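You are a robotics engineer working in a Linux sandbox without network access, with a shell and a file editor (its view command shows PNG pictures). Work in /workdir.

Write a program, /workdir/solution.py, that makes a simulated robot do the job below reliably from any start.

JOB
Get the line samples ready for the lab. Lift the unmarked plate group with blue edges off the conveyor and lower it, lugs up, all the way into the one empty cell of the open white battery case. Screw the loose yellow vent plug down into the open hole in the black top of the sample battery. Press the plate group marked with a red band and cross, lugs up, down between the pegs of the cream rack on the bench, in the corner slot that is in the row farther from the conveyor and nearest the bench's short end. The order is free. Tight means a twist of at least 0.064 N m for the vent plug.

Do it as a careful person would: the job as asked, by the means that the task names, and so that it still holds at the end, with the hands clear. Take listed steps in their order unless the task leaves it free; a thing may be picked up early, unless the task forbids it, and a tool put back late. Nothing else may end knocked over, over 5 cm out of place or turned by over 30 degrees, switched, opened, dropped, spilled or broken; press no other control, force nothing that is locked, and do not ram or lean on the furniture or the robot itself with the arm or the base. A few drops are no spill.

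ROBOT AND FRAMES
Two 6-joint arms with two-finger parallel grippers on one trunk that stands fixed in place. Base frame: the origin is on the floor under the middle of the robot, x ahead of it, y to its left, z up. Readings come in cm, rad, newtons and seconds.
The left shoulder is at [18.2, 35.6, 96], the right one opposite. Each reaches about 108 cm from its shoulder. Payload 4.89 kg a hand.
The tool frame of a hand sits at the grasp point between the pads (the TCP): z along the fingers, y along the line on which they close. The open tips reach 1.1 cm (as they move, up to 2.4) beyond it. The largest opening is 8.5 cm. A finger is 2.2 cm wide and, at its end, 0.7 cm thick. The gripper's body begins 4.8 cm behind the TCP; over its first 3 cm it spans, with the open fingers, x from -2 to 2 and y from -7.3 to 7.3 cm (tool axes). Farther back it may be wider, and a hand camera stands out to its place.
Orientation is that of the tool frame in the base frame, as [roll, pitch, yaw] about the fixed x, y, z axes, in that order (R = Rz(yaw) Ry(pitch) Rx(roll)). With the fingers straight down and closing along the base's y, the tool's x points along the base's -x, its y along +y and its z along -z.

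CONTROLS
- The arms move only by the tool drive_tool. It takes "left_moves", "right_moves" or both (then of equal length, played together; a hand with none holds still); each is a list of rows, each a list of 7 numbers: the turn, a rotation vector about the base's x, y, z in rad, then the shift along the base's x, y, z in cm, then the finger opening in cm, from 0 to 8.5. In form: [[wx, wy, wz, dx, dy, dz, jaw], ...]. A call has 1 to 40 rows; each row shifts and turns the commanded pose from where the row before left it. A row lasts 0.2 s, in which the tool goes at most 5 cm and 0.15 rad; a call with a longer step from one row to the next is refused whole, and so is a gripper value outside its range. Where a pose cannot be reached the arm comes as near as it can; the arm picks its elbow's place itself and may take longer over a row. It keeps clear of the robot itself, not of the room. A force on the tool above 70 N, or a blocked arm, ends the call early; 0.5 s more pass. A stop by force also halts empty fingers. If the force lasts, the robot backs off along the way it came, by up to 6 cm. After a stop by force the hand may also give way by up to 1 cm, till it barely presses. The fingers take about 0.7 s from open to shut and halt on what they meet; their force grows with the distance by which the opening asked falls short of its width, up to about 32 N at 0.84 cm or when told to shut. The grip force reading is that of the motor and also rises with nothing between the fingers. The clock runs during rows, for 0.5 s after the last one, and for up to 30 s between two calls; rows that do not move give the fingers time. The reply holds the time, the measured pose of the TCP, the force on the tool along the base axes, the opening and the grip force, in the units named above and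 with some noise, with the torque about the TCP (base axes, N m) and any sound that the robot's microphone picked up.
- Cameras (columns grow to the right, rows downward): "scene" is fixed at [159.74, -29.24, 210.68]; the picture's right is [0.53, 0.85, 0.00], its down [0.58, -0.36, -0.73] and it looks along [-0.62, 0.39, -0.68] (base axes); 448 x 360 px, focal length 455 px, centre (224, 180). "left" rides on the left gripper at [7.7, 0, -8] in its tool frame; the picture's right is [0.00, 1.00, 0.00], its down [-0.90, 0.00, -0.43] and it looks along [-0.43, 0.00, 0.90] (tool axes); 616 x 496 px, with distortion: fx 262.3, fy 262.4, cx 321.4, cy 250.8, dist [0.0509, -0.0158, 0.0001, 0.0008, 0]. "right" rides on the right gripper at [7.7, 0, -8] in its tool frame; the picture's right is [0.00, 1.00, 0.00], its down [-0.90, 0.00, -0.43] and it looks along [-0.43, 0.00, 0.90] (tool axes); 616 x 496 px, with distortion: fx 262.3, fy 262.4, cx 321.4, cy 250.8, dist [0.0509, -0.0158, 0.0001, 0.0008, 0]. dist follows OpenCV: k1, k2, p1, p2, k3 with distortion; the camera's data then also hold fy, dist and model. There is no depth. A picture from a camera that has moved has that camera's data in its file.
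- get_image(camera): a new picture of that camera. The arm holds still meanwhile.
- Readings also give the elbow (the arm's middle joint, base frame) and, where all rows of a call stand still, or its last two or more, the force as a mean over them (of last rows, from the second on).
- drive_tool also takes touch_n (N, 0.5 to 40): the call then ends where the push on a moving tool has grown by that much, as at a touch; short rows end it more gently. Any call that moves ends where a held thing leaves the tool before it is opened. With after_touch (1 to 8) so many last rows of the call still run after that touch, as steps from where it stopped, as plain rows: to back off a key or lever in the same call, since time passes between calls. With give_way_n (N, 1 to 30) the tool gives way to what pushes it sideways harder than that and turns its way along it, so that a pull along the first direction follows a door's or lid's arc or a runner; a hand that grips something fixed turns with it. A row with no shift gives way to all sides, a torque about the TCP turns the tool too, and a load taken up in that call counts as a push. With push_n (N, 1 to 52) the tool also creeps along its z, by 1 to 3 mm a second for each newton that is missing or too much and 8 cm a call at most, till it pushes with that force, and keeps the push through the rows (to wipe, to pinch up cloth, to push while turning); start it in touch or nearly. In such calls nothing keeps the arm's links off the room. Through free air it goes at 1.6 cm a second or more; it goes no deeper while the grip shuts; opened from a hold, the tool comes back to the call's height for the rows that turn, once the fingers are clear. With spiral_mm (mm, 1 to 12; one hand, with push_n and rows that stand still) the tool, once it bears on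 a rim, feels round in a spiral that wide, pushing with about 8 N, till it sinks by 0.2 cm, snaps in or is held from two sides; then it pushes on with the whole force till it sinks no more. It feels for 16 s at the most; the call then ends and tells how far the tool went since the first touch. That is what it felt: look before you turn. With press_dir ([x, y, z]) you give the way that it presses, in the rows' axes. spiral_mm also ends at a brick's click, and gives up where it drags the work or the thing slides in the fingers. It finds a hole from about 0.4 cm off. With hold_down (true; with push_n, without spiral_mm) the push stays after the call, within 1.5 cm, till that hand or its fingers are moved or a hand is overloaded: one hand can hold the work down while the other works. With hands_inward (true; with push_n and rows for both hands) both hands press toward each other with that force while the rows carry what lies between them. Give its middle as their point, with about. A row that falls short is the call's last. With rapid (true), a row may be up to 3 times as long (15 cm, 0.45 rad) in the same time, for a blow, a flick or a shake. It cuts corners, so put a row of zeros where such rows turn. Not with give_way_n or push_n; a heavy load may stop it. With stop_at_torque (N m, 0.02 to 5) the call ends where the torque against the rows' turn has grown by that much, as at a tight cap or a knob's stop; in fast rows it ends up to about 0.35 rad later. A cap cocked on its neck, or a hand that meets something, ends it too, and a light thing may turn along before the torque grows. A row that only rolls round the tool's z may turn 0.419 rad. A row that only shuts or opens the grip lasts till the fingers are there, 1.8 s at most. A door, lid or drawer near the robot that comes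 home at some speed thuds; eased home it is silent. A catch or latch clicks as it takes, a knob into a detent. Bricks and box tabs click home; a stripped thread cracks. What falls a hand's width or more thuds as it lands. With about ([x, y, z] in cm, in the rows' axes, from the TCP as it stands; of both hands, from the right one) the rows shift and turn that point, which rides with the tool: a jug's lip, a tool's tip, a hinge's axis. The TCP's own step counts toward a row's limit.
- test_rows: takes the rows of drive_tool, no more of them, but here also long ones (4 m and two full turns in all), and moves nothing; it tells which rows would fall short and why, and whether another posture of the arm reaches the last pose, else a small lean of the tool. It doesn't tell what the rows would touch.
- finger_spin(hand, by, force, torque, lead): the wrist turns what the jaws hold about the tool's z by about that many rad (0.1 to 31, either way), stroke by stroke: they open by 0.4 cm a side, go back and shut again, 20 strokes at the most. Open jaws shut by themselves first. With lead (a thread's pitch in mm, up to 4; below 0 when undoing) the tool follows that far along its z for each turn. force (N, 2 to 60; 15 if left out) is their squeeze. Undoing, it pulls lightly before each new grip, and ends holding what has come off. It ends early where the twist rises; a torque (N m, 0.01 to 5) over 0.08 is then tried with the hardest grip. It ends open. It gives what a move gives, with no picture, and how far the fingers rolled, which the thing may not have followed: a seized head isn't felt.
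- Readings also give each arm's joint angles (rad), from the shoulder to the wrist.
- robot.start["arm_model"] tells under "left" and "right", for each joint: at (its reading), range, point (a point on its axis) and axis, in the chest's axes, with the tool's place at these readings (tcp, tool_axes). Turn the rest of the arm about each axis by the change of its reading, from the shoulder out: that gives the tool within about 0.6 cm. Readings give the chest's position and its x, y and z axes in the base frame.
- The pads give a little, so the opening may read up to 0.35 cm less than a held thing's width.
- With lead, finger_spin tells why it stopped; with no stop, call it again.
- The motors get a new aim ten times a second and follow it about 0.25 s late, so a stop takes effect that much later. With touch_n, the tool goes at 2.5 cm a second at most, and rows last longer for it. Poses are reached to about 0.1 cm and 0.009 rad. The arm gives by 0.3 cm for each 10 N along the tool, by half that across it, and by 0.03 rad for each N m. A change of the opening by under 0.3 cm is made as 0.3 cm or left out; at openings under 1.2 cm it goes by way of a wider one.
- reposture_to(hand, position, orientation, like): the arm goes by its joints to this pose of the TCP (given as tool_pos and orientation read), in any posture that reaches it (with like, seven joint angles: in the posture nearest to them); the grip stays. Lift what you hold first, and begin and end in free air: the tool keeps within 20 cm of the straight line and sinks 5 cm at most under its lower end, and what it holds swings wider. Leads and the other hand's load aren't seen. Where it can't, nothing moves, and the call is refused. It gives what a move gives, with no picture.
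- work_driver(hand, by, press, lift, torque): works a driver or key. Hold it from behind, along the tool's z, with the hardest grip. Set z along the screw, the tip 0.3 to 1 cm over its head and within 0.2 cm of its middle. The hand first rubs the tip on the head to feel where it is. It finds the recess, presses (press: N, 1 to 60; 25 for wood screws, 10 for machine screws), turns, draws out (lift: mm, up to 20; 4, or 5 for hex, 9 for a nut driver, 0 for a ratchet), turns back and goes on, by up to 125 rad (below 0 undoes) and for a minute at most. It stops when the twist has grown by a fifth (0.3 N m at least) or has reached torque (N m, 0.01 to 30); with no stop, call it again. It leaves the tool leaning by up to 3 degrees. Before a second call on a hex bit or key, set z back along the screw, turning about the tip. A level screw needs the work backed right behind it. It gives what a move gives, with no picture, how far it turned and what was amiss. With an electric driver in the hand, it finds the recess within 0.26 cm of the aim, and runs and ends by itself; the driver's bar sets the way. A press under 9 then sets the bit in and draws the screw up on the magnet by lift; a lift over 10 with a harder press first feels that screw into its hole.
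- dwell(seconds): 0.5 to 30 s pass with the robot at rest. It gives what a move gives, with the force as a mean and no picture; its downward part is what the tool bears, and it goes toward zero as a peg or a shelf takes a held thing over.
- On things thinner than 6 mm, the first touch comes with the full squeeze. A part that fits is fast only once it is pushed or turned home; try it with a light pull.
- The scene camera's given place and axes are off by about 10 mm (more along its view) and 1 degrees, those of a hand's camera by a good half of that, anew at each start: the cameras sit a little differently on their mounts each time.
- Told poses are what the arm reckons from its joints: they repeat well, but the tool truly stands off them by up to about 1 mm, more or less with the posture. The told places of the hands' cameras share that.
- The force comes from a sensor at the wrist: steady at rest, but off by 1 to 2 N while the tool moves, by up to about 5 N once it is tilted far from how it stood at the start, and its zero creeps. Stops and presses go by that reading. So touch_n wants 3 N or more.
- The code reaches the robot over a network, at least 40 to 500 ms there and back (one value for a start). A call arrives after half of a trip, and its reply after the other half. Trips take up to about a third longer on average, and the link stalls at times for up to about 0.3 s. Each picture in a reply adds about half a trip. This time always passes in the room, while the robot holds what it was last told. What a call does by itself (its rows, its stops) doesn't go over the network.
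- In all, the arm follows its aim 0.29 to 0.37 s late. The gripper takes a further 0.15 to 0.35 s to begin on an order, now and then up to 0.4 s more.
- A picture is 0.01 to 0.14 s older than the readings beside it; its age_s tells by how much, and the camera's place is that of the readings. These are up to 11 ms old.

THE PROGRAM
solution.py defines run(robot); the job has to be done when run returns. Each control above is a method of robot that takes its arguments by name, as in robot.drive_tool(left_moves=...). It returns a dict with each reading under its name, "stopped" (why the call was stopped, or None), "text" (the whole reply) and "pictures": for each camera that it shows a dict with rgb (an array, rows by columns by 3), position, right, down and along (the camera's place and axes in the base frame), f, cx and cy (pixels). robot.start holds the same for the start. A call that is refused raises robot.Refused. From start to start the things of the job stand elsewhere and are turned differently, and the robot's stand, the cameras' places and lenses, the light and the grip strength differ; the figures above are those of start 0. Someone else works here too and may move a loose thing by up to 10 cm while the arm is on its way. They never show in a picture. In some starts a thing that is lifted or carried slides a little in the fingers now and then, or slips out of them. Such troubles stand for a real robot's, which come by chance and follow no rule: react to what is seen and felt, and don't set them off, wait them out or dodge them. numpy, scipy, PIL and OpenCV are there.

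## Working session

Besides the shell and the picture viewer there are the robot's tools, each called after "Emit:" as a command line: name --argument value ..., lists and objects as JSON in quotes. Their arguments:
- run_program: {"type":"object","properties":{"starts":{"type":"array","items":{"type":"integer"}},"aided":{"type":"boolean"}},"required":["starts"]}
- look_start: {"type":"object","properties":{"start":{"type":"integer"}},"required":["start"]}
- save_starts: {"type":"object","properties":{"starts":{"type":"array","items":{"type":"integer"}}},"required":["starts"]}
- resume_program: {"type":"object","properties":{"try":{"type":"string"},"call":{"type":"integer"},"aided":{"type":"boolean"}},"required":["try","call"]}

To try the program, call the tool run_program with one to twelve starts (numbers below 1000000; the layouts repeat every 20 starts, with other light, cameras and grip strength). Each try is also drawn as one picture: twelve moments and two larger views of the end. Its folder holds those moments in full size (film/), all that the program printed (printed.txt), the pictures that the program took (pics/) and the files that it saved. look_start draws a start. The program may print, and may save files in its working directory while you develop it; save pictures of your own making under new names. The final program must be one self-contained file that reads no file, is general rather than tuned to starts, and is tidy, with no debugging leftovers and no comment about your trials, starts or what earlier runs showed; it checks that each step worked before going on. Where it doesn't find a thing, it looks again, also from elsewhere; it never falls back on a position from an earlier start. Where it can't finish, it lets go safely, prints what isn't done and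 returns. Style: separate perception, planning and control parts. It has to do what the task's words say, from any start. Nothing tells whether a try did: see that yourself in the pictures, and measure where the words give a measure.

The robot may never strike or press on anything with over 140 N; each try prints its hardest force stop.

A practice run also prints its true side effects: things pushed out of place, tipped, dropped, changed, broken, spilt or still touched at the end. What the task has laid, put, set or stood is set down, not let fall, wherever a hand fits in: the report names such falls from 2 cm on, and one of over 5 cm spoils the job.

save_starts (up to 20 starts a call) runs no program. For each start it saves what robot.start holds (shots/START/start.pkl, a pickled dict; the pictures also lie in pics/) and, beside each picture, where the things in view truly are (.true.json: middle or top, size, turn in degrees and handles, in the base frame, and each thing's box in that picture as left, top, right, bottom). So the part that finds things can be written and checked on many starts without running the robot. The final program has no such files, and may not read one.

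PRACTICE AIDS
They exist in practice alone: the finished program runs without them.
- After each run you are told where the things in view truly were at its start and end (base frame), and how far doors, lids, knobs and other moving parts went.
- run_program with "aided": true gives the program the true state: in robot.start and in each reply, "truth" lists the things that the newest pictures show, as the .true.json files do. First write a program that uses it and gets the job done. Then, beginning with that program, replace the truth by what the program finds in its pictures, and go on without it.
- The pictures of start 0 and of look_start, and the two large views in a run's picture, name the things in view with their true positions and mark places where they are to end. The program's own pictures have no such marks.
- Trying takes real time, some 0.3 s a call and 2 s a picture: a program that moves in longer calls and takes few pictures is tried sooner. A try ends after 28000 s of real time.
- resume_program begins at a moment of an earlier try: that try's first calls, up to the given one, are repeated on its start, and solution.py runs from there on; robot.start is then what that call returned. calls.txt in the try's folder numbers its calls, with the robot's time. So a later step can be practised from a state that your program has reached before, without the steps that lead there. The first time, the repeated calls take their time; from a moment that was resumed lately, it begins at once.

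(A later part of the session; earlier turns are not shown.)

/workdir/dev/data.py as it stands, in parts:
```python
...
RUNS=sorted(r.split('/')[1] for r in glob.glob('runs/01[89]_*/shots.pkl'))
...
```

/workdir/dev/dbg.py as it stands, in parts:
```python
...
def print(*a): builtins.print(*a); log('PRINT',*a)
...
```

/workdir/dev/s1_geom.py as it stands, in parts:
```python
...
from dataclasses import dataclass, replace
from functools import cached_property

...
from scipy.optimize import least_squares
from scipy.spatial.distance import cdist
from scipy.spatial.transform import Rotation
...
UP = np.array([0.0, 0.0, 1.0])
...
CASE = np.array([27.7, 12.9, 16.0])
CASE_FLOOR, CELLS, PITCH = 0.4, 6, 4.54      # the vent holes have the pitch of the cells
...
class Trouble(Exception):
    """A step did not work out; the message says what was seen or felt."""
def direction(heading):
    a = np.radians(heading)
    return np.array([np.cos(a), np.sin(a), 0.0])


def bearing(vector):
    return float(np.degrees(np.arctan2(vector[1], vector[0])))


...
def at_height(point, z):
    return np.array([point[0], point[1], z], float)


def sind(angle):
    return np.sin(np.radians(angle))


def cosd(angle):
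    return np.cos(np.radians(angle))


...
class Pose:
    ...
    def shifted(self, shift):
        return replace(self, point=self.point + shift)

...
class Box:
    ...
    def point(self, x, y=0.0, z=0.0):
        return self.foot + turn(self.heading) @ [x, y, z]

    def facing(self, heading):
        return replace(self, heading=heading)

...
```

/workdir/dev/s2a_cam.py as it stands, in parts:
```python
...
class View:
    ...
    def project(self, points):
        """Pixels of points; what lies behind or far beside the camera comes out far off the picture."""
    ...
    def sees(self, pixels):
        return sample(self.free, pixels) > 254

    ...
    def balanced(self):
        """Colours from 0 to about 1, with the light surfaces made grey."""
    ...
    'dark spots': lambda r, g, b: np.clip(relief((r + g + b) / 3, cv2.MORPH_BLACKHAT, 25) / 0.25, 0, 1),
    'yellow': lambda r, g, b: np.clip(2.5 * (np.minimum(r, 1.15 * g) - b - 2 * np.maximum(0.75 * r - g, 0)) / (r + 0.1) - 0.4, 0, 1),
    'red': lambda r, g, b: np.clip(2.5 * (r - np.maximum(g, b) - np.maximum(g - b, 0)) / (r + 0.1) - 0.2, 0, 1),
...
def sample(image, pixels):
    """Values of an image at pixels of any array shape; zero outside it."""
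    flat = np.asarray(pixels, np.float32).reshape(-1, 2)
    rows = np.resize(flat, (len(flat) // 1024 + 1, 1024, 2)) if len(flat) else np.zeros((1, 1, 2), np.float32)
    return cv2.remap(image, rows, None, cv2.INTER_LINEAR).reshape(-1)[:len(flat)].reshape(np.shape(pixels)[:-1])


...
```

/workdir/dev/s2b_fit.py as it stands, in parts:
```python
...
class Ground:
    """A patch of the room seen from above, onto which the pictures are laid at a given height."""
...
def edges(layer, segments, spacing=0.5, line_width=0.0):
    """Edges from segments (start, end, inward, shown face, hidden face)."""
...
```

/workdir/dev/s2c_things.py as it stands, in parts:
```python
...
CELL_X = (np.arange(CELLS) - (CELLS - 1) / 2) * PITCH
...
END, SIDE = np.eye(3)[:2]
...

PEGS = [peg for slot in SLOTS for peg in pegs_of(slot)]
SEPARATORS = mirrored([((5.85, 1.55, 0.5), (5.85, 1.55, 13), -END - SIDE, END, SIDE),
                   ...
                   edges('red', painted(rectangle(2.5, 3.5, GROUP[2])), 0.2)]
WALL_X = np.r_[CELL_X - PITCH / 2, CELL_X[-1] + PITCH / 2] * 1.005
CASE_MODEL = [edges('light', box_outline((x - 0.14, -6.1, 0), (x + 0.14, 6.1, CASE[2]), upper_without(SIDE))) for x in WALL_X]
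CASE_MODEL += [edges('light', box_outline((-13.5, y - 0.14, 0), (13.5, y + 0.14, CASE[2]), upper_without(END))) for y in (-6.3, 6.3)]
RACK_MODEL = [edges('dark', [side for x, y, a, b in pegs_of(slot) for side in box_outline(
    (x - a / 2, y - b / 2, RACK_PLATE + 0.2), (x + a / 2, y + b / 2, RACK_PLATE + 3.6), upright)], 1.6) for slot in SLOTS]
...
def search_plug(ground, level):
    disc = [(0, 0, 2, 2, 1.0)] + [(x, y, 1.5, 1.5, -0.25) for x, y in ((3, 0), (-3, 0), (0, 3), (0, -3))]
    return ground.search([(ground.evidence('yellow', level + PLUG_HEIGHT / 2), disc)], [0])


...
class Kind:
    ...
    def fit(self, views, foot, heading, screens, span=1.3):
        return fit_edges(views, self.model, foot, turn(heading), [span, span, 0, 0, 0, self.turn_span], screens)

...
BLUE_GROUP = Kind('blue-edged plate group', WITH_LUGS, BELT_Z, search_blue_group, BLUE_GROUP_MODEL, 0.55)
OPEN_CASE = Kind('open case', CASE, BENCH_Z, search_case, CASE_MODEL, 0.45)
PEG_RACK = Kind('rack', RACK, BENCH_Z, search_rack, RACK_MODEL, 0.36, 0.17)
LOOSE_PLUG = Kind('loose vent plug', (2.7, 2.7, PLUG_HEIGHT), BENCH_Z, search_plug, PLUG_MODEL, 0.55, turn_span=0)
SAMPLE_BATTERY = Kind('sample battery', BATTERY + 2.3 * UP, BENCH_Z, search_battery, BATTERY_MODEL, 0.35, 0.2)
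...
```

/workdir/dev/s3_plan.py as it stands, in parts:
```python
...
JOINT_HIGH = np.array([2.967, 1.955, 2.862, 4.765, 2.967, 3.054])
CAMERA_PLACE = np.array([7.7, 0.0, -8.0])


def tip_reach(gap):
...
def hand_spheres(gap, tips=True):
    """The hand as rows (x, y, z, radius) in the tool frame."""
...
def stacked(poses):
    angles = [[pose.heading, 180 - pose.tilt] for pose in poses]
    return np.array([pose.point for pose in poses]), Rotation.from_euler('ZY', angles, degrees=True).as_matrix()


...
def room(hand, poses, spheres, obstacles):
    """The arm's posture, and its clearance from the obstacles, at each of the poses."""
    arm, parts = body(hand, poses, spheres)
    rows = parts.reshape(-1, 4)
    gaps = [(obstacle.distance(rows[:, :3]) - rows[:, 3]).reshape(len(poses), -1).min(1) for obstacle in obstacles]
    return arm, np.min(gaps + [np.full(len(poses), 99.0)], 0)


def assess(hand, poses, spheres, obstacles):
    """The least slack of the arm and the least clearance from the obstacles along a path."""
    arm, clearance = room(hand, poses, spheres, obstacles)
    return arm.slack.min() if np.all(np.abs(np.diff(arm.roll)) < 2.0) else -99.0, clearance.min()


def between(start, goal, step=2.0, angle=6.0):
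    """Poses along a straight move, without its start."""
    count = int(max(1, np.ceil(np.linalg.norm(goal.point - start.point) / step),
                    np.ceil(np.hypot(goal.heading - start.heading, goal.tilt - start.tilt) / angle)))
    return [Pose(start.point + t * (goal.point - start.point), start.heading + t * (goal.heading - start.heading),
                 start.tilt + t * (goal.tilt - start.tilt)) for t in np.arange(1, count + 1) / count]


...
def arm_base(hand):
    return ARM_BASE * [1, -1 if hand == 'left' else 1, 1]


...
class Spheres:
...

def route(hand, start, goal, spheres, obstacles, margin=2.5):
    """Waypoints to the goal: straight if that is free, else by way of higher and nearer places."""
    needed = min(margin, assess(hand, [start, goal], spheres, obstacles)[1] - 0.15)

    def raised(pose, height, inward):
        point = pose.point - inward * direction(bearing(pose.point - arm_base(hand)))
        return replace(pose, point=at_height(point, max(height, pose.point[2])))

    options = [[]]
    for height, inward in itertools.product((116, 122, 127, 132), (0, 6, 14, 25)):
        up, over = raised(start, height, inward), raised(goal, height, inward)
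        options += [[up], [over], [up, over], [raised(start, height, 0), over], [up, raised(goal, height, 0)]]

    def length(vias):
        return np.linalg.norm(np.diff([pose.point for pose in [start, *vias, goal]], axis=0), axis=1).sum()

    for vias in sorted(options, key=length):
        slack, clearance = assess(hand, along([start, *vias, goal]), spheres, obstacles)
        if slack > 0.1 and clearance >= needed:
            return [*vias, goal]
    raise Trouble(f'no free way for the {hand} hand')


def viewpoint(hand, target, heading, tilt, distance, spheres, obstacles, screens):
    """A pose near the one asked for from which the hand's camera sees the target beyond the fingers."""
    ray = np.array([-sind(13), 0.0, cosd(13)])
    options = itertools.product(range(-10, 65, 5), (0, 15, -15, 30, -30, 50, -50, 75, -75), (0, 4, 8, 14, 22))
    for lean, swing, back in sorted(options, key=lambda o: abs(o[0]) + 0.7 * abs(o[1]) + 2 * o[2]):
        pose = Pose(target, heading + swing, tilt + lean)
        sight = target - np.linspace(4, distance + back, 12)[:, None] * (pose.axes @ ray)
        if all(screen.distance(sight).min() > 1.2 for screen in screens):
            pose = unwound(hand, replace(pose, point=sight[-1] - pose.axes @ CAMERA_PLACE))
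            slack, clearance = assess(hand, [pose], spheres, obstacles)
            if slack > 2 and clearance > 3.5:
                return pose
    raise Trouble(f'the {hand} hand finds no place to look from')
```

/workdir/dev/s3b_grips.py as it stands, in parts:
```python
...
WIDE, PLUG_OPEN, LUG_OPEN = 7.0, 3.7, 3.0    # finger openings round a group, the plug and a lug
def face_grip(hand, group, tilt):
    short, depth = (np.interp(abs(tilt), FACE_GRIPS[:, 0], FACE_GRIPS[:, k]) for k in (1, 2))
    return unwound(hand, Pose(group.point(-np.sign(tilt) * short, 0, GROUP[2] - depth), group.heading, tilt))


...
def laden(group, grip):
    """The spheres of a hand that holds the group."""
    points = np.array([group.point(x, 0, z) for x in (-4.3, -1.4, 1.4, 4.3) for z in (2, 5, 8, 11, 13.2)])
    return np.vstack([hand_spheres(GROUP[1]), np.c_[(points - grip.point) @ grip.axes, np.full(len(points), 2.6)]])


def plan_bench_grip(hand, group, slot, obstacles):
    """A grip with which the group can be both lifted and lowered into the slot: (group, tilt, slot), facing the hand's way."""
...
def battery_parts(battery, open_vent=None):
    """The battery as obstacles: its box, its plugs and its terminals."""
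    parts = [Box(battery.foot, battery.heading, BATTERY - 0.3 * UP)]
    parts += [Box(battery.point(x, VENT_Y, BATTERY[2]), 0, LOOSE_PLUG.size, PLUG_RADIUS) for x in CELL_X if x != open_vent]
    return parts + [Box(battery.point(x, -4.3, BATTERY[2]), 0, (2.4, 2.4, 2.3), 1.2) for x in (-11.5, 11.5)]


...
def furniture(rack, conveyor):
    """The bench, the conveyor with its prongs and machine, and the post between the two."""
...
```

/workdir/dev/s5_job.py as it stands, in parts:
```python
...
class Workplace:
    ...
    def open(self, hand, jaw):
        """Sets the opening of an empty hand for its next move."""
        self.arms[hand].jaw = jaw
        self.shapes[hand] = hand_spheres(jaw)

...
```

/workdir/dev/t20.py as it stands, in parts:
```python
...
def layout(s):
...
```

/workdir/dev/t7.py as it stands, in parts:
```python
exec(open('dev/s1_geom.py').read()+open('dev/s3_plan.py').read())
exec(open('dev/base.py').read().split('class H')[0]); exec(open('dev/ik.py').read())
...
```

```bash
cd /workdir; python - <<'E'
import re
def sub(f,a,b,n=1):
    s=open(f).read(); assert a in s,(f,a); open(f,'w').write(s.replace(a,b) if n==0 else s.replace(a,b,n))
f='dev/s2c_things.py'
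s=open(f).read()
i=s.index("WALL_X = "); j=s.index("RACK_MODEL =")
s=s[:i]+"""CASE_MODEL = rim_edges(END, np.r_[CELL_X - PITCH / 2, CELL_X[-1] + PITCH / 2] * 1.005, 6.1 * SIDE)
CASE_MODEL += rim_edges(SIDE, (-6.3, 6.3), 13.5 * END)
"""+s[j:]
s=s.replace("""PEGS = [peg""",'''def rim_edges(normal, offsets, half):
    """The tops of thin white walls: lines when seen from above, steps at their far side when seen at a slant."""
    out, up = cosd(30) * normal, sind(30) * UP
    walls = [(x * normal + CASE[2] * UP - half, x * normal + CASE[2] * UP + half) for x in offsets]
    return [edges('light', [(a, b, normal, out + up, out - up) for a, b in walls], line_width=0.9),
            edges('light', [(a + 0.14 * k * normal, b + 0.14 * k * normal, -k * normal - UP, UP, k * out + up)
                            for a, b in walls for k in (-1, 1)])]


PEGS = [peg''')
s=re.sub(r"BORE_MODEL = .*\n","",s)
s=s.replace("search_case, CASE_MODEL, 0.45)","search_case, CASE_MODEL, 0.52)")
open(f,'w').write(s)
f='dev/s3_plan.py'
sub(f,"""        options += [[up], [over], [up, over], [raised(start, height, 0), over], [up, raised(goal, height, 0)]]
""","""        options += [[up], [over], [up, over], [raised(start, height, 0), over], [up, raised(goal, height, 0)],
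                    [up, replace(goal, point=up.point), over], [up, replace(start, point=over.point), over]]
""")
E
cat > dev/t26.py <<'E'
exec(open('dev/t20.py').read().split("if __name__")[0])
for s in (4,15):
    L=layout(s); F=furniture(L['rack'],L['blue']); O=F+[L['case']]+battery_parts(L['bat'])
    g,t,sl=plan_bench_grip('right',L['red'],L['slot'],O); G=face_grip('right',g,t); S=face_grip('right',sl,t)
    print(s,G,S,L['bat'])
    for tt,h,box in itertools.product((20,-20,35,-35),(45,225),('red','slot')):
        P=[face_grip('right',L[box].facing(h),tt).shifted(z*UP) for z in range(0,12,2)]; print('   ',tt,h,box,'%.0f'%P[0].heading,np.array(assess('right',P,hand_spheres(WIDE),O)))
    t0=time.time()
    try: print(route('right',G.shifted(10*UP),S.shifted(7.8*UP),laden(g,G),O+[L['rack']]))
    except Trouble as e: print(e)
    print(time.time()-t0)
E
python dev/t26.py; cat dev/t10.py | head -30
```

```text
4 Pose(point=array([ 42.31,   4.71, 102.  ]), heading=np.float64(45.0), tilt=-20) Pose(point=array([ 82.47,  -1.52, 102.8 ]), heading=np.float64(-135.0), tilt=-20) Box(foot=array([ 81.3, -21.9,  90. ]), heading=134.0, size=array([28.4, 13.7, 19.7]), rounding=0.0)
    20 45 red 45 [28.96 10.7 ]
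    20 45 slot 45 [ 4.55 -1.1 ]
    20 225 red -135 [-99.     3.24]
    20 225 slot -135 [-13.07   7.3 ]
    -20 45 red 45 [11.1   9.68]
    -20 45 slot 45 [-13.07   5.82]
    -20 225 red -135 [-99.   10.7]
    -20 225 slot -135 [4.55 3.12]
    35 45 red 45 [35.32 11.48]
    35 45 slot 45 [10.41 -2.33]
    35 225 red -135 [-99.     1.43]
    35 225 slot -135 [-19.03   7.11]
    -35 45 red 45 [5.36 6.93]
    -35 45 slot 45 [-19.03   7.11]
    -35 225 red -135 [-99.    11.48]
    -35 225 slot -135 [10.41  0.8 ]
no free way for the right hand
0.8200976848602295
15 Pose(point=array([ 41.99,  -3.21, 102.  ]), heading=np.float64(-135.0), tilt=-20) Pose(point=array([ 82.47,  -1.62, 102.8 ]), heading=np.float64(-135.00000000000003), tilt=-20) Box(foot=array([ 71.1, -24.3,  90. ]), heading=246.0, size=array([28.4, 13.7, 19.7]), rounding=0.0)
    20 45 red 45 [33.19 10.7 ]
    20 45 slot 45 [4.59 0.1 ]
    20 225 red -135 [15.64  3.24]
    20 225 slot -135 [-13.03   7.15]
    -20 45 red 45 [15.64  9.68]
    -20 45 slot 45 [-13.03   7.15]
    -20 225 red -135 [33.19 10.7 ]
    -20 225 slot -135 [4.59 5.92]
    35 45 red 45 [39.64 11.48]
    35 45 slot 45 [10.45 -2.33]
    35 225 red -135 [10.07  1.43]
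    35 225 slot -135 [-18.99   7.15]
    -35 45 red 45 [10.07  6.93]
    -35 45 slot 45 [-18.99   7.15]
    -35 225 red -135 [39.64 11.48]
    -35 225 slot -135 [10.45  3.42]
[Pose(point=array([ 41.99,  -3.21, 127.  ]), heading=np.float64(-135.0), tilt=-20), Pose(point=array([ 77.16,  -4.42, 127.  ]), heading=np.float64(-135.00000000000003), tilt=-20), Pose(point=array([ 82.47,  -1.62, 110.6 ]), heading=np.float64(-135.00000000000003), tilt=-20)]
0.2500913143157959
exec(open('dev/data.py').read())
def err(p,h,box,per=180):
    d=(at_height(p,box.foot[2])-box.foot)@turn(box.heading); return '(%5.2f %5.2f %4.1f)'%(d[0],d[1],wrap(h-box.heading,per))
for r in RUNS:
    W,T=load(r,'survey'); T['rack']=Box(T['slot']+10.25*U-11.25*V-.8*UP,45,RACK); T['plug']=Box(at_height(T['plugs'][0],90),0,RACK)
    R=[v for n,v in W['right'].items() if n[0]=='s']; L=[v for n,v in W['left'].items() if n[0]=='s']
    print(r)
    for name,f,vs,z in (('red',search_red_group,R,90),('plug',search_plug,R,90),('bat',search_battery,R,90),('rack',search_rack,R,90),('case',search_case,L,90),('blue',search_blue_group,L,92)):
        t=time.time(); P=f(Ground(vs),z); print('  %-5s'%name,' '.join('%.2f'%p[0] for p in P),err(P[0][1],P[0][2],T[name],360 if name=='bat' else 180),'%.1fs'%(time.time()-t))
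```

```bash
cd /workdir; sed -i 's/(116, 122, 127, 132), (0, 6, 14, 25))/(116, 122, 127, 132), (0, 6, 14, 25, 38))/' dev/s3_plan.py; sed -i '/for tt,h,box/,+1d' dev/t26.py; python dev/t26.py
cat > dev/t27.py <<'E'
exec(open('dev/t14.py').read().split("if __name__")[0])
for (W,T),r in zip(D,RUNS):
    R=[v for n,v in W['right'].items() if n[0]=='s']; o=[]
    for st,p,h in search_plug(Ground(R),90):
        f=LOOSE_PLUG.fit(R,at_height(p,90),0,[]); vs=[v for v in R if v.sees(v.project(f.point+UP))]
        c=np.median([[sample(np.ascontiguousarray(v.balanced[...,k]),v.project(f.point+1.2*UP)) for k in range(3)] for v in vs],0) if vs else 0
        o.append('%.2f %.2f/%d %s %s'%(st,f.score,f.samples,f.point[:2].round(),c))
    print(r,' | '.join(o))
E
python dev/t27.py
```

```text
4 Pose(point=array([ 42.31,   4.71, 102.  ]), heading=np.float64(45.0), tilt=-20) Pose(point=array([ 82.47,  -1.52, 102.8 ]), heading=np.float64(-135.0), tilt=-20) Box(foot=array([ 81.3, -21.9,  90. ]), heading=134.0, size=array([28.4, 13.7, 19.7]), rounding=0.0)
no free way for the right hand
1.2269484996795654
15 Pose(point=array([ 41.99,  -3.21, 102.  ]), heading=np.float64(-135.0), tilt=-20) Pose(point=array([ 82.47,  -1.62, 102.8 ]), heading=np.float64(-135.00000000000003), tilt=-20) Box(foot=array([ 71.1, -24.3,  90. ]), heading=246.0, size=array([28.4, 13.7, 19.7]), rounding=0.0)
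[Pose(point=array([ 41.99,  -3.21, 127.  ]), heading=np.float64(-135.0), tilt=-20), Pose(point=array([ 77.16,  -4.42, 127.  ]), heading=np.float64(-135.00000000000003), tilt=-20), Pose(point=array([ 82.47,  -1.62, 110.6 ]), heading=np.float64(-135.00000000000003), tilt=-20)]
0.2859194278717041
018_start7 0.62 0.37/36 [100. -47.] [0.74 0.67 0.21] | 0.50 0.85/120 [66. -9.] [0.97 1.03 0.56] | 0.38 0.71/11 [106. -51.] 0
018_start8 0.86 0.93/102 [56.  2.] [1.06 0.96 0.28] | 0.28 0.64/83 [ 98. -30.] [0.9  0.71 0.48] | 0.22 0.41/72 [100. -27.] [0.74 0.6  0.46]
019_start0 0.71 0.89/96 [63.  2.] [1.11 1.11 0.52] | 0.16 0.16/130 [ 82. -13.] [0.58 0.53 0.36] | 0.15 0.20/101 [ 96. -22.] [0.73 0.74 0.5 ]
019_start13 0.54 0.89/96 [59. -1.] [0.97 0.99 0.53] | 0.19 0.39/72 [109. -31.] [0.82 0.75 0.66] | 0.18 0.39/72 [109. -31.] [0.82 0.76 0.66]
019_start15 0.84 0.92/96 [63. -5.] [1.11 1.03 0.38] | 0.28 0.64/68 [105. -37.] [0.88 0.7  0.48] | 0.23 0.43/72 [107. -34.] [0.77 0.63 0.48]
019_start2 0.81 0.93/96 [63. -5.] [1.1  1.06 0.41] | 0.48 0.30/48 [115. -42.] [0.95 0.9  0.34] | 0.48 0.32/55 [110. -38.] [1.07 1.03 0.42]
019_start3 0.83 0.91/96 [56.  2.] [1.12 1.03 0.36] | 0.24 0.49/77 [ 99. -28.] [0.89 0.71 0.52] | 0.19 0.36/72 [101. -26.] [0.82 0.67 0.51]
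019_start9 0.57 0.84/96 [66. -8.] [1.03 1.07 0.57] | 0.26 0.68/48 [109. -39.] [0.94 0.76 0.53] | 0.25 0.60/48 [116. -39.] [1.   0.88 0.69]
```

```bash
cd /workdir; sed -i 's/- 2 \* np.maximum(0.75 \* r - g, 0))/- 4 * np.maximum(0.86 * r - g, 0))/; s/search_plug, PLUG_MODEL, 0.55/search_plug, PLUG_MODEL, 0.68/' dev/s2a_cam.py dev/s2c_things.py; python dev/t27.py | cut -c1-150
cat > dev/t26b.py <<'E'
exec(open('dev/t20.py').read().split("if __name__")[0])
L=layout(4); F=furniture(L['rack'],L['blue']); O=F+[L['case']]+battery_parts(L['bat'])
g,t,sl=plan_bench_grip('right',L['red'],L['slot'],O); G=face_grip('right',g,t); S=face_grip('right',sl,t); sp=laden(g,G)
for z in (112,116,120,124,127):
    print(z,[ '%.1f'%assess('right',[replace(G,point=at_height(G.point,z),heading=h)],sp,O)[0] for h in range(45,-136,-30)])
for p in ((45,-5),(50,-15),(45,-25),(55,-5),(40,-10),(60,-10)):
  for z in (116,124):
    print(p,z,[ '%.0f/%.0f'%assess('right',[replace(G,point=at_height(p,z),heading=h)],sp,O) for h in range(45,-136,-30)])
E
python dev/t26b.py
```

```text
018_start7 0.62 0.36/36 [100. -47.] [0.73 0.65 0.19] | 0.50 0.85/120 [66. -9.] [0.97 1.03 0.56] | 0.34 0.66/13 [108. -52.] [0.98 1.05 0.63]
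018_start8 0.86 0.93/102 [56.  2.] [1.06 0.96 0.28] | 0.14 0.10/144 [ 66. -22.] [0.41 0.37 0.29] | 0.13 0.10/144 [ 75. -23.] [0.36 0.34 0.28]
019_start0 0.71 0.89/96 [63.  2.] [1.11 1.11 0.52] | 0.16 0.16/130 [ 82. -13.] [0.58 0.53 0.36] | 0.15 0.20/101 [ 96. -22.] [0.73 0.74 0.5 ]
019_start13 0.54 0.89/96 [59. -1.] [0.97 0.99 0.53] | 0.15 0.14/96 [ 88. -40.] [0.43 0.37 0.29] | 0.14 0.11/114 [ 91. -33.] [0.59 0.56 0.3 ]
019_start15 0.84 0.92/96 [63. -5.] [1.11 1.03 0.38] | 0.17 0.12/130 [ 88. -24.] [0.88 0.88 0.44] | 0.16 0.12/144 [ 85. -31.] [0.84 0.84 0.44]
019_start2 0.81 0.93/96 [63. -5.] [1.1  1.06 0.41] | 0.48 0.30/48 [114. -45.] [1.1  1.09 0.46] | 0.48 0.32/55 [110. -38.] [1.07 1.03 0.42]
019_start3 0.83 0.91/96 [56.  2.] [1.12 1.03 0.36] | 0.17 0.10/102 [ 69. -18.] [0.7  0.66 0.34] | 0.14 0.14/84 [ 97. -26.] [0.88 0.88 0.43]
019_start9 0.57 0.84/96 [66. -8.] [1.03 1.07 0.57] | 0.20 0.34/48 [116. -39.] [1.   0.87 0.67] | 0.16 0.11/144 [ 78. -24.] [0.46 0.43 0.34]
112 ['11.1', '12.4', '15.7', '20.1', '24.5', '27.6', '-99.0']
116 ['8.6', '9.9', '13.1', '17.4', '21.8', '24.9', '-99.0']
120 ['6.1', '7.3', '10.4', '14.6', '19.0', '22.0', '-99.0']
124 ['3.3', '4.6', '7.6', '11.7', '16.0', '19.0', '-99.0']
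127 ['1.2', '2.4', '5.4', '9.5', '13.7', '16.7', '-99.0']
(45, -5) 116 ['13/14', '14/14', '16/14', '20/14', '24/14', '28/14', '30/14']
(45, -5) 124 ['7/16', '8/17', '10/18', '14/19', '18/18', '22/16', '23/16']
(50, -15) 116 ['15/12', '15/10', '16/10', '20/11', '24/13', '28/14', '31/11']
(50, -15) 124 ['9/13', '9/12', '11/12', '14/13', '18/15', '22/15', '24/13']
(45, -25) 116 ['22/14', '21/14', '22/14', '25/14', '28/14', '32/14', '35/14']
(45, -25) 124 ['15/18', '15/18', '16/19', '18/19', '22/18', '25/18', '28/18']
(55, -5) 116 ['7/7', '7/9', '10/10', '13/10', '18/9', '22/7', '24/7']
(55, -5) 124 ['2/10', '2/11', '4/12', '8/11', '12/11', '16/10', '18/10']
(40, -10) 116 ['18/14', '19/14', '21/14', '25/14', '29/14', '32/14', '34/14']
(40, -10) 124 ['12/22', '13/22', '15/22', '18/22', '22/22', '26/22', '27/22']
(60, -10) 116 ['6/7', '6/5', '8/3', '12/3', '16/3', '20/5', '23/7']
(60, -10) 124 ['1/9', '1/7', '3/6', '6/6', '11/7', '15/8', '17/9']
```

```bash
cd /workdir; cat >> dev/t26b.py <<'E'
print()
O2=O+[L['rack']]
for z in (116,122,127):
    a=replace(S,point=at_height((45,-5),z)); b=replace(S,point=at_height(S.point,z))
    P=between(a,b,5); arm,c=room('right',P,sp,O2); print(z,arm.slack,c)
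P=[replace(S,point=at_height(S.point,z)) for z in range(110,128,2)]; arm,c=room('right',P,sp,O2); print(arm.slack,c)
print([round(room('right',[replace(S,point=at_height((66,-3),122))],sp,[o])[1][0],1) for o in O2])
E
python dev/t26b.py | tail -5
```

```text
116 [26.9  23.99 20.86 17.56 14.1  10.5   6.79  2.98] [10.05  6.53  4.33  4.95  5.8   2.86 -0.04  1.55]
122 [22.43 19.72 16.8  13.69 10.41  7.    3.45 -0.21] [11.4   8.32  6.57  7.04  7.13  4.74  2.75  3.71]
127 [18.51 15.96 13.19 10.24  7.11  3.84  0.43 -3.1 ] [14.16 11.69 10.4  10.74  9.81  7.5   6.16  6.77]
[ 5.83  4.92  3.97  2.98  1.96  0.89 -0.21 -1.34 -2.5 ] [1.55 1.55 1.55 1.55 1.64 2.46 3.71 4.68 6.01]
[np.float64(19.9), np.float64(51.8), np.float64(63.7), np.float64(42.1), np.float64(39.1), np.float64(8.0), np.float64(8.5), np.float64(31.7), np.float64(27.2), np.float64(22.7), np.float64(18.2), np.float64(13.7), np.float64(9.2), np.float64(32.0), np.float64(9.2), np.float64(15.0)]
```

```bash
cd /workdir; python - <<'E'
f='dev/s3_plan.py'
s=open(f).read()
i=s.index("def route("); j=s.index("def viewpoint(")
s=s[:i]+'''def route(hand, start, goal, spheres, obstacles, margin=2.5):
    """The shortest free way to the goal: straight, or through higher and nearer places above both ends."""
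    ends = stacked([start, goal])[0]
    at_ends = room(hand, [start, goal], spheres, obstacles)[1] - 0.2

    def free(poses):
        arm, clearance = room(hand, poses, spheres, obstacles)
        needed = np.minimum((at_ends + 0.12 * cdist(stacked(poses)[0], ends)).min(1), margin)
        return (arm.slack > 0.1) & (clearance >= needed), arm.roll

    @cache
    def passable(a, b):
        good, roll = free(between(nodes[a], nodes[b]))
        return good.all() and np.all(np.abs(np.diff(roll)) < 2.0)

    vias = [replace(way, point=at_height(end - inward * direction(bearing(end - arm_base(hand))), max(height, end[2])))
            for end, way, height, inward in itertools.product(ends, (start, goal), (116, 122, 127, 132), (0, 6, 14, 28))]
    nodes = [start, goal, *itertools.compress(vias, free(vias)[0])]
    states = [[*node.point, 0.1 * node.heading, 0.1 * node.tilt] for node in nodes]
    costs = cdist(states, states) + 3.0
    while True:
        before, path = dijkstra(costs, indices=0, return_predecessors=True)[1], [1]
        while path[0] > 0:
            path.insert(0, before[path[0]])
        if path[0] < 0:
            raise Trouble(f'no free way for the {hand} hand')
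        blocked = next((leg for leg in zip(path, path[1:]) if not passable(*leg)), None)
        if blocked is None:
            return [nodes[k] for k in path[1:]]
        costs[blocked] = np.inf


'''+s[j:]
open(f,'w').write(s)
f='dev/s1_geom.py'
s=open(f).read()
s=s.replace("from functools import cached_property","from functools import cache, cached_property").replace("from scipy.spatial.distance","from scipy.sparse.csgraph import dijkstra\nfrom scipy.spatial.distance")
open(f,'w').write(s)
E
python dev/t26.py
```

```text
4 Pose(point=array([ 42.31,   4.71, 102.  ]), heading=np.float64(45.0), tilt=-20) Pose(point=array([ 82.47,  -1.52, 102.8 ]), heading=np.float64(-135.0), tilt=-20) Box(foot=array([ 81.3, -21.9,  90. ]), heading=134.0, size=array([28.4, 13.7, 19.7]), rounding=0.0)
no free way for the right hand
0.3361499309539795
15 Pose(point=array([ 41.99,  -3.21, 102.  ]), heading=np.float64(-135.0), tilt=-20) Pose(point=array([ 82.47,  -1.62, 102.8 ]), heading=np.float64(-135.00000000000003), tilt=-20) Box(foot=array([ 71.1, -24.3,  90. ]), heading=246.0, size=array([28.4, 13.7, 19.7]), rounding=0.0)
[Pose(point=array([ 70.09,  -8.16, 132.  ]), heading=np.float64(-135.00000000000003), tilt=-20), Pose(point=array([ 82.47,  -1.62, 116.  ]), heading=np.float64(-135.00000000000003), tilt=-20), Pose(point=array([ 82.47,  -1.62, 110.6 ]), heading=np.float64(-135.00000000000003), tilt=-20)]
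0.4168872833251953
```

```bash
cd /workdir; python - <<'E'
f='dev/s3_plan.py'
s=open(f).read()
s=s.replace("(at_ends + 0.12 * cdist(stacked(poses)[0], ends)).min(1)","(at_ends + 0.2 * (cdist(stacked(poses)[0], ends) - 12).clip(0)).min(1)")
open(f,'w').write(s)
E
python dev/t26.py
```

```text
4 Pose(point=array([ 42.31,   4.71, 102.  ]), heading=np.float64(45.0), tilt=-20) Pose(point=array([ 82.47,  -1.52, 102.8 ]), heading=np.float64(-135.0), tilt=-20) Box(foot=array([ 81.3, -21.9,  90. ]), heading=134.0, size=array([28.4, 13.7, 19.7]), rounding=0.0)
no free way for the right hand
0.9974122047424316
15 Pose(point=array([ 41.99,  -3.21, 102.  ]), heading=np.float64(-135.0), tilt=-20) Pose(point=array([ 82.47,  -1.62, 102.8 ]), heading=np.float64(-135.00000000000003), tilt=-20) Box(foot=array([ 71.1, -24.3,  90. ]), heading=246.0, size=array([28.4, 13.7, 19.7]), rounding=0.0)
[Pose(point=array([ 70.09,  -8.16, 132.  ]), heading=np.float64(-135.00000000000003), tilt=-20), Pose(point=array([ 82.47,  -1.62, 116.  ]), heading=np.float64(-135.00000000000003), tilt=-20), Pose(point=array([ 82.47,  -1.62, 110.6 ]), heading=np.float64(-135.00000000000003), tilt=-20)]
0.6056008338928223
```

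```bash
cd /workdir; cat >> dev/t26b.py <<'E'
print()
def show(a,b):
    P=between(a,b,4,20); arm,c=room('right',P,sp,O2); print(arm.slack.round(),c.round(1),arm.roll.round(1))
a=replace(S,point=at_height((45,-5),122)); show(G.shifted(10*UP),replace(G,point=at_height((38,-5),122))); show(replace(G,point=a.point),a)
b=S.shifted(7.8*UP); c=replace(S,point=at_height(S.point-6*direction(28),122)); show(a,c); show(c,b); show(c,replace(S,point=at_height(S.point,116)))
print(room('right',[G.shifted(10*UP),b],sp,O2)[1])
print([round(room('right',[replace(S,point=at_height(S.point-2*direction(28),117))],sp,[o])[1][0],1) for o in O2])
E
python dev/t26b.py | tail -7
```

```text
[12. 12. 12. 12.] [11.8 14.3 17.1 19.9] [-0.1 -0.1 -0.1 -0.2]
[ 9. 10. 12. 14. 17. 20. 22. 24. 25.] [15.5 16.2 17.2 18.4 18.3 16.9 15.8 15.  14.7] [0.1 0.3 0.6 1.  1.3 1.7 2.  2.4 2.8]
[23. 21. 19. 17. 15. 12. 10.  7.  5.] [12.3 10.   8.2  7.3  7.7  7.2  5.2  3.2  1.1] [2.8 2.8 2.7 2.7 2.7 2.7 2.7 2.7 2.7]
[5. 5. 6. 6.] [-0.4 -1.3  0.1  1.5] [2.7 2.7 2.7 2.7]
[4. 4. 3.] [ 0.4 -0.2  1.5] [2.7 2.7 2.7]
[9.31 1.55]
[np.float64(14.9), np.float64(40.0), np.float64(61.4), np.float64(43.3), np.float64(26.4), np.float64(16.2), np.float64(-0.4), np.float64(24.1), np.float64(20.0), np.float64(16.2), np.float64(12.6), np.float64(9.7), np.float64(7.8), np.float64(22.5), np.float64(1.8), np.float64(8.8)]
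```

```bash
cd /workdir; python - <<'E'
f='dev/s3_plan.py'
s=open(f).read()
s=s.replace("""            for end, way, height, inward in itertools.product(ends, (start, goal), (116, 122, 127, 132), (0, 6, 14, 28))]""","""            for end, way, height, inward in itertools.product(ends, (start, goal), VIA_HEIGHTS, VIA_DISTANCES)]""")
s=s.replace("CAMERA_PLACE = np.array([7.7, 0.0, -8.0])\n","CAMERA_PLACE = np.array([7.7, 0.0, -8.0])\nVIA_HEIGHTS, VIA_DISTANCES = (115, 119, 123, 127, 132), (0, 4, 12, 28)\n")
open(f,'w').write(s)
E
python dev/t26.py
```

```text
4 Pose(point=array([ 42.31,   4.71, 102.  ]), heading=np.float64(45.0), tilt=-20) Pose(point=array([ 82.47,  -1.52, 102.8 ]), heading=np.float64(-135.0), tilt=-20) Box(foot=array([ 81.3, -21.9,  90. ]), heading=134.0, size=array([28.4, 13.7, 19.7]), rounding=0.0)
[Pose(point=array([ 78.93,  -3.39, 127.  ]), heading=np.float64(-135.0), tilt=-20), Pose(point=array([ 82.47,  -1.52, 119.  ]), heading=np.float64(-135.0), tilt=-20), Pose(point=array([ 82.47,  -1.52, 110.6 ]), heading=np.float64(-135.0), tilt=-20)]
0.2774062156677246
15 Pose(point=array([ 41.99,  -3.21, 102.  ]), heading=np.float64(-135.0), tilt=-20) Pose(point=array([ 82.47,  -1.62, 102.8 ]), heading=np.float64(-135.00000000000003), tilt=-20) Box(foot=array([ 71.1, -24.3,  90. ]), heading=246.0, size=array([28.4, 13.7, 19.7]), rounding=0.0)
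[Pose(point=array([ 41.99,  -3.21, 115.  ]), heading=np.float64(-135.00000000000003), tilt=-20), Pose(point=array([ 71.86,  -7.22, 127.  ]), heading=np.float64(-135.00000000000003), tilt=-20), Pose(point=array([ 78.93,  -3.49, 123.  ]), heading=np.float64(-135.00000000000003), tilt=-20), Pose(point=array([ 82.47,  -1.62, 110.6 ]), heading=np.float64(-135.00000000000003), tilt=-20)]
0.6606216430664062
```

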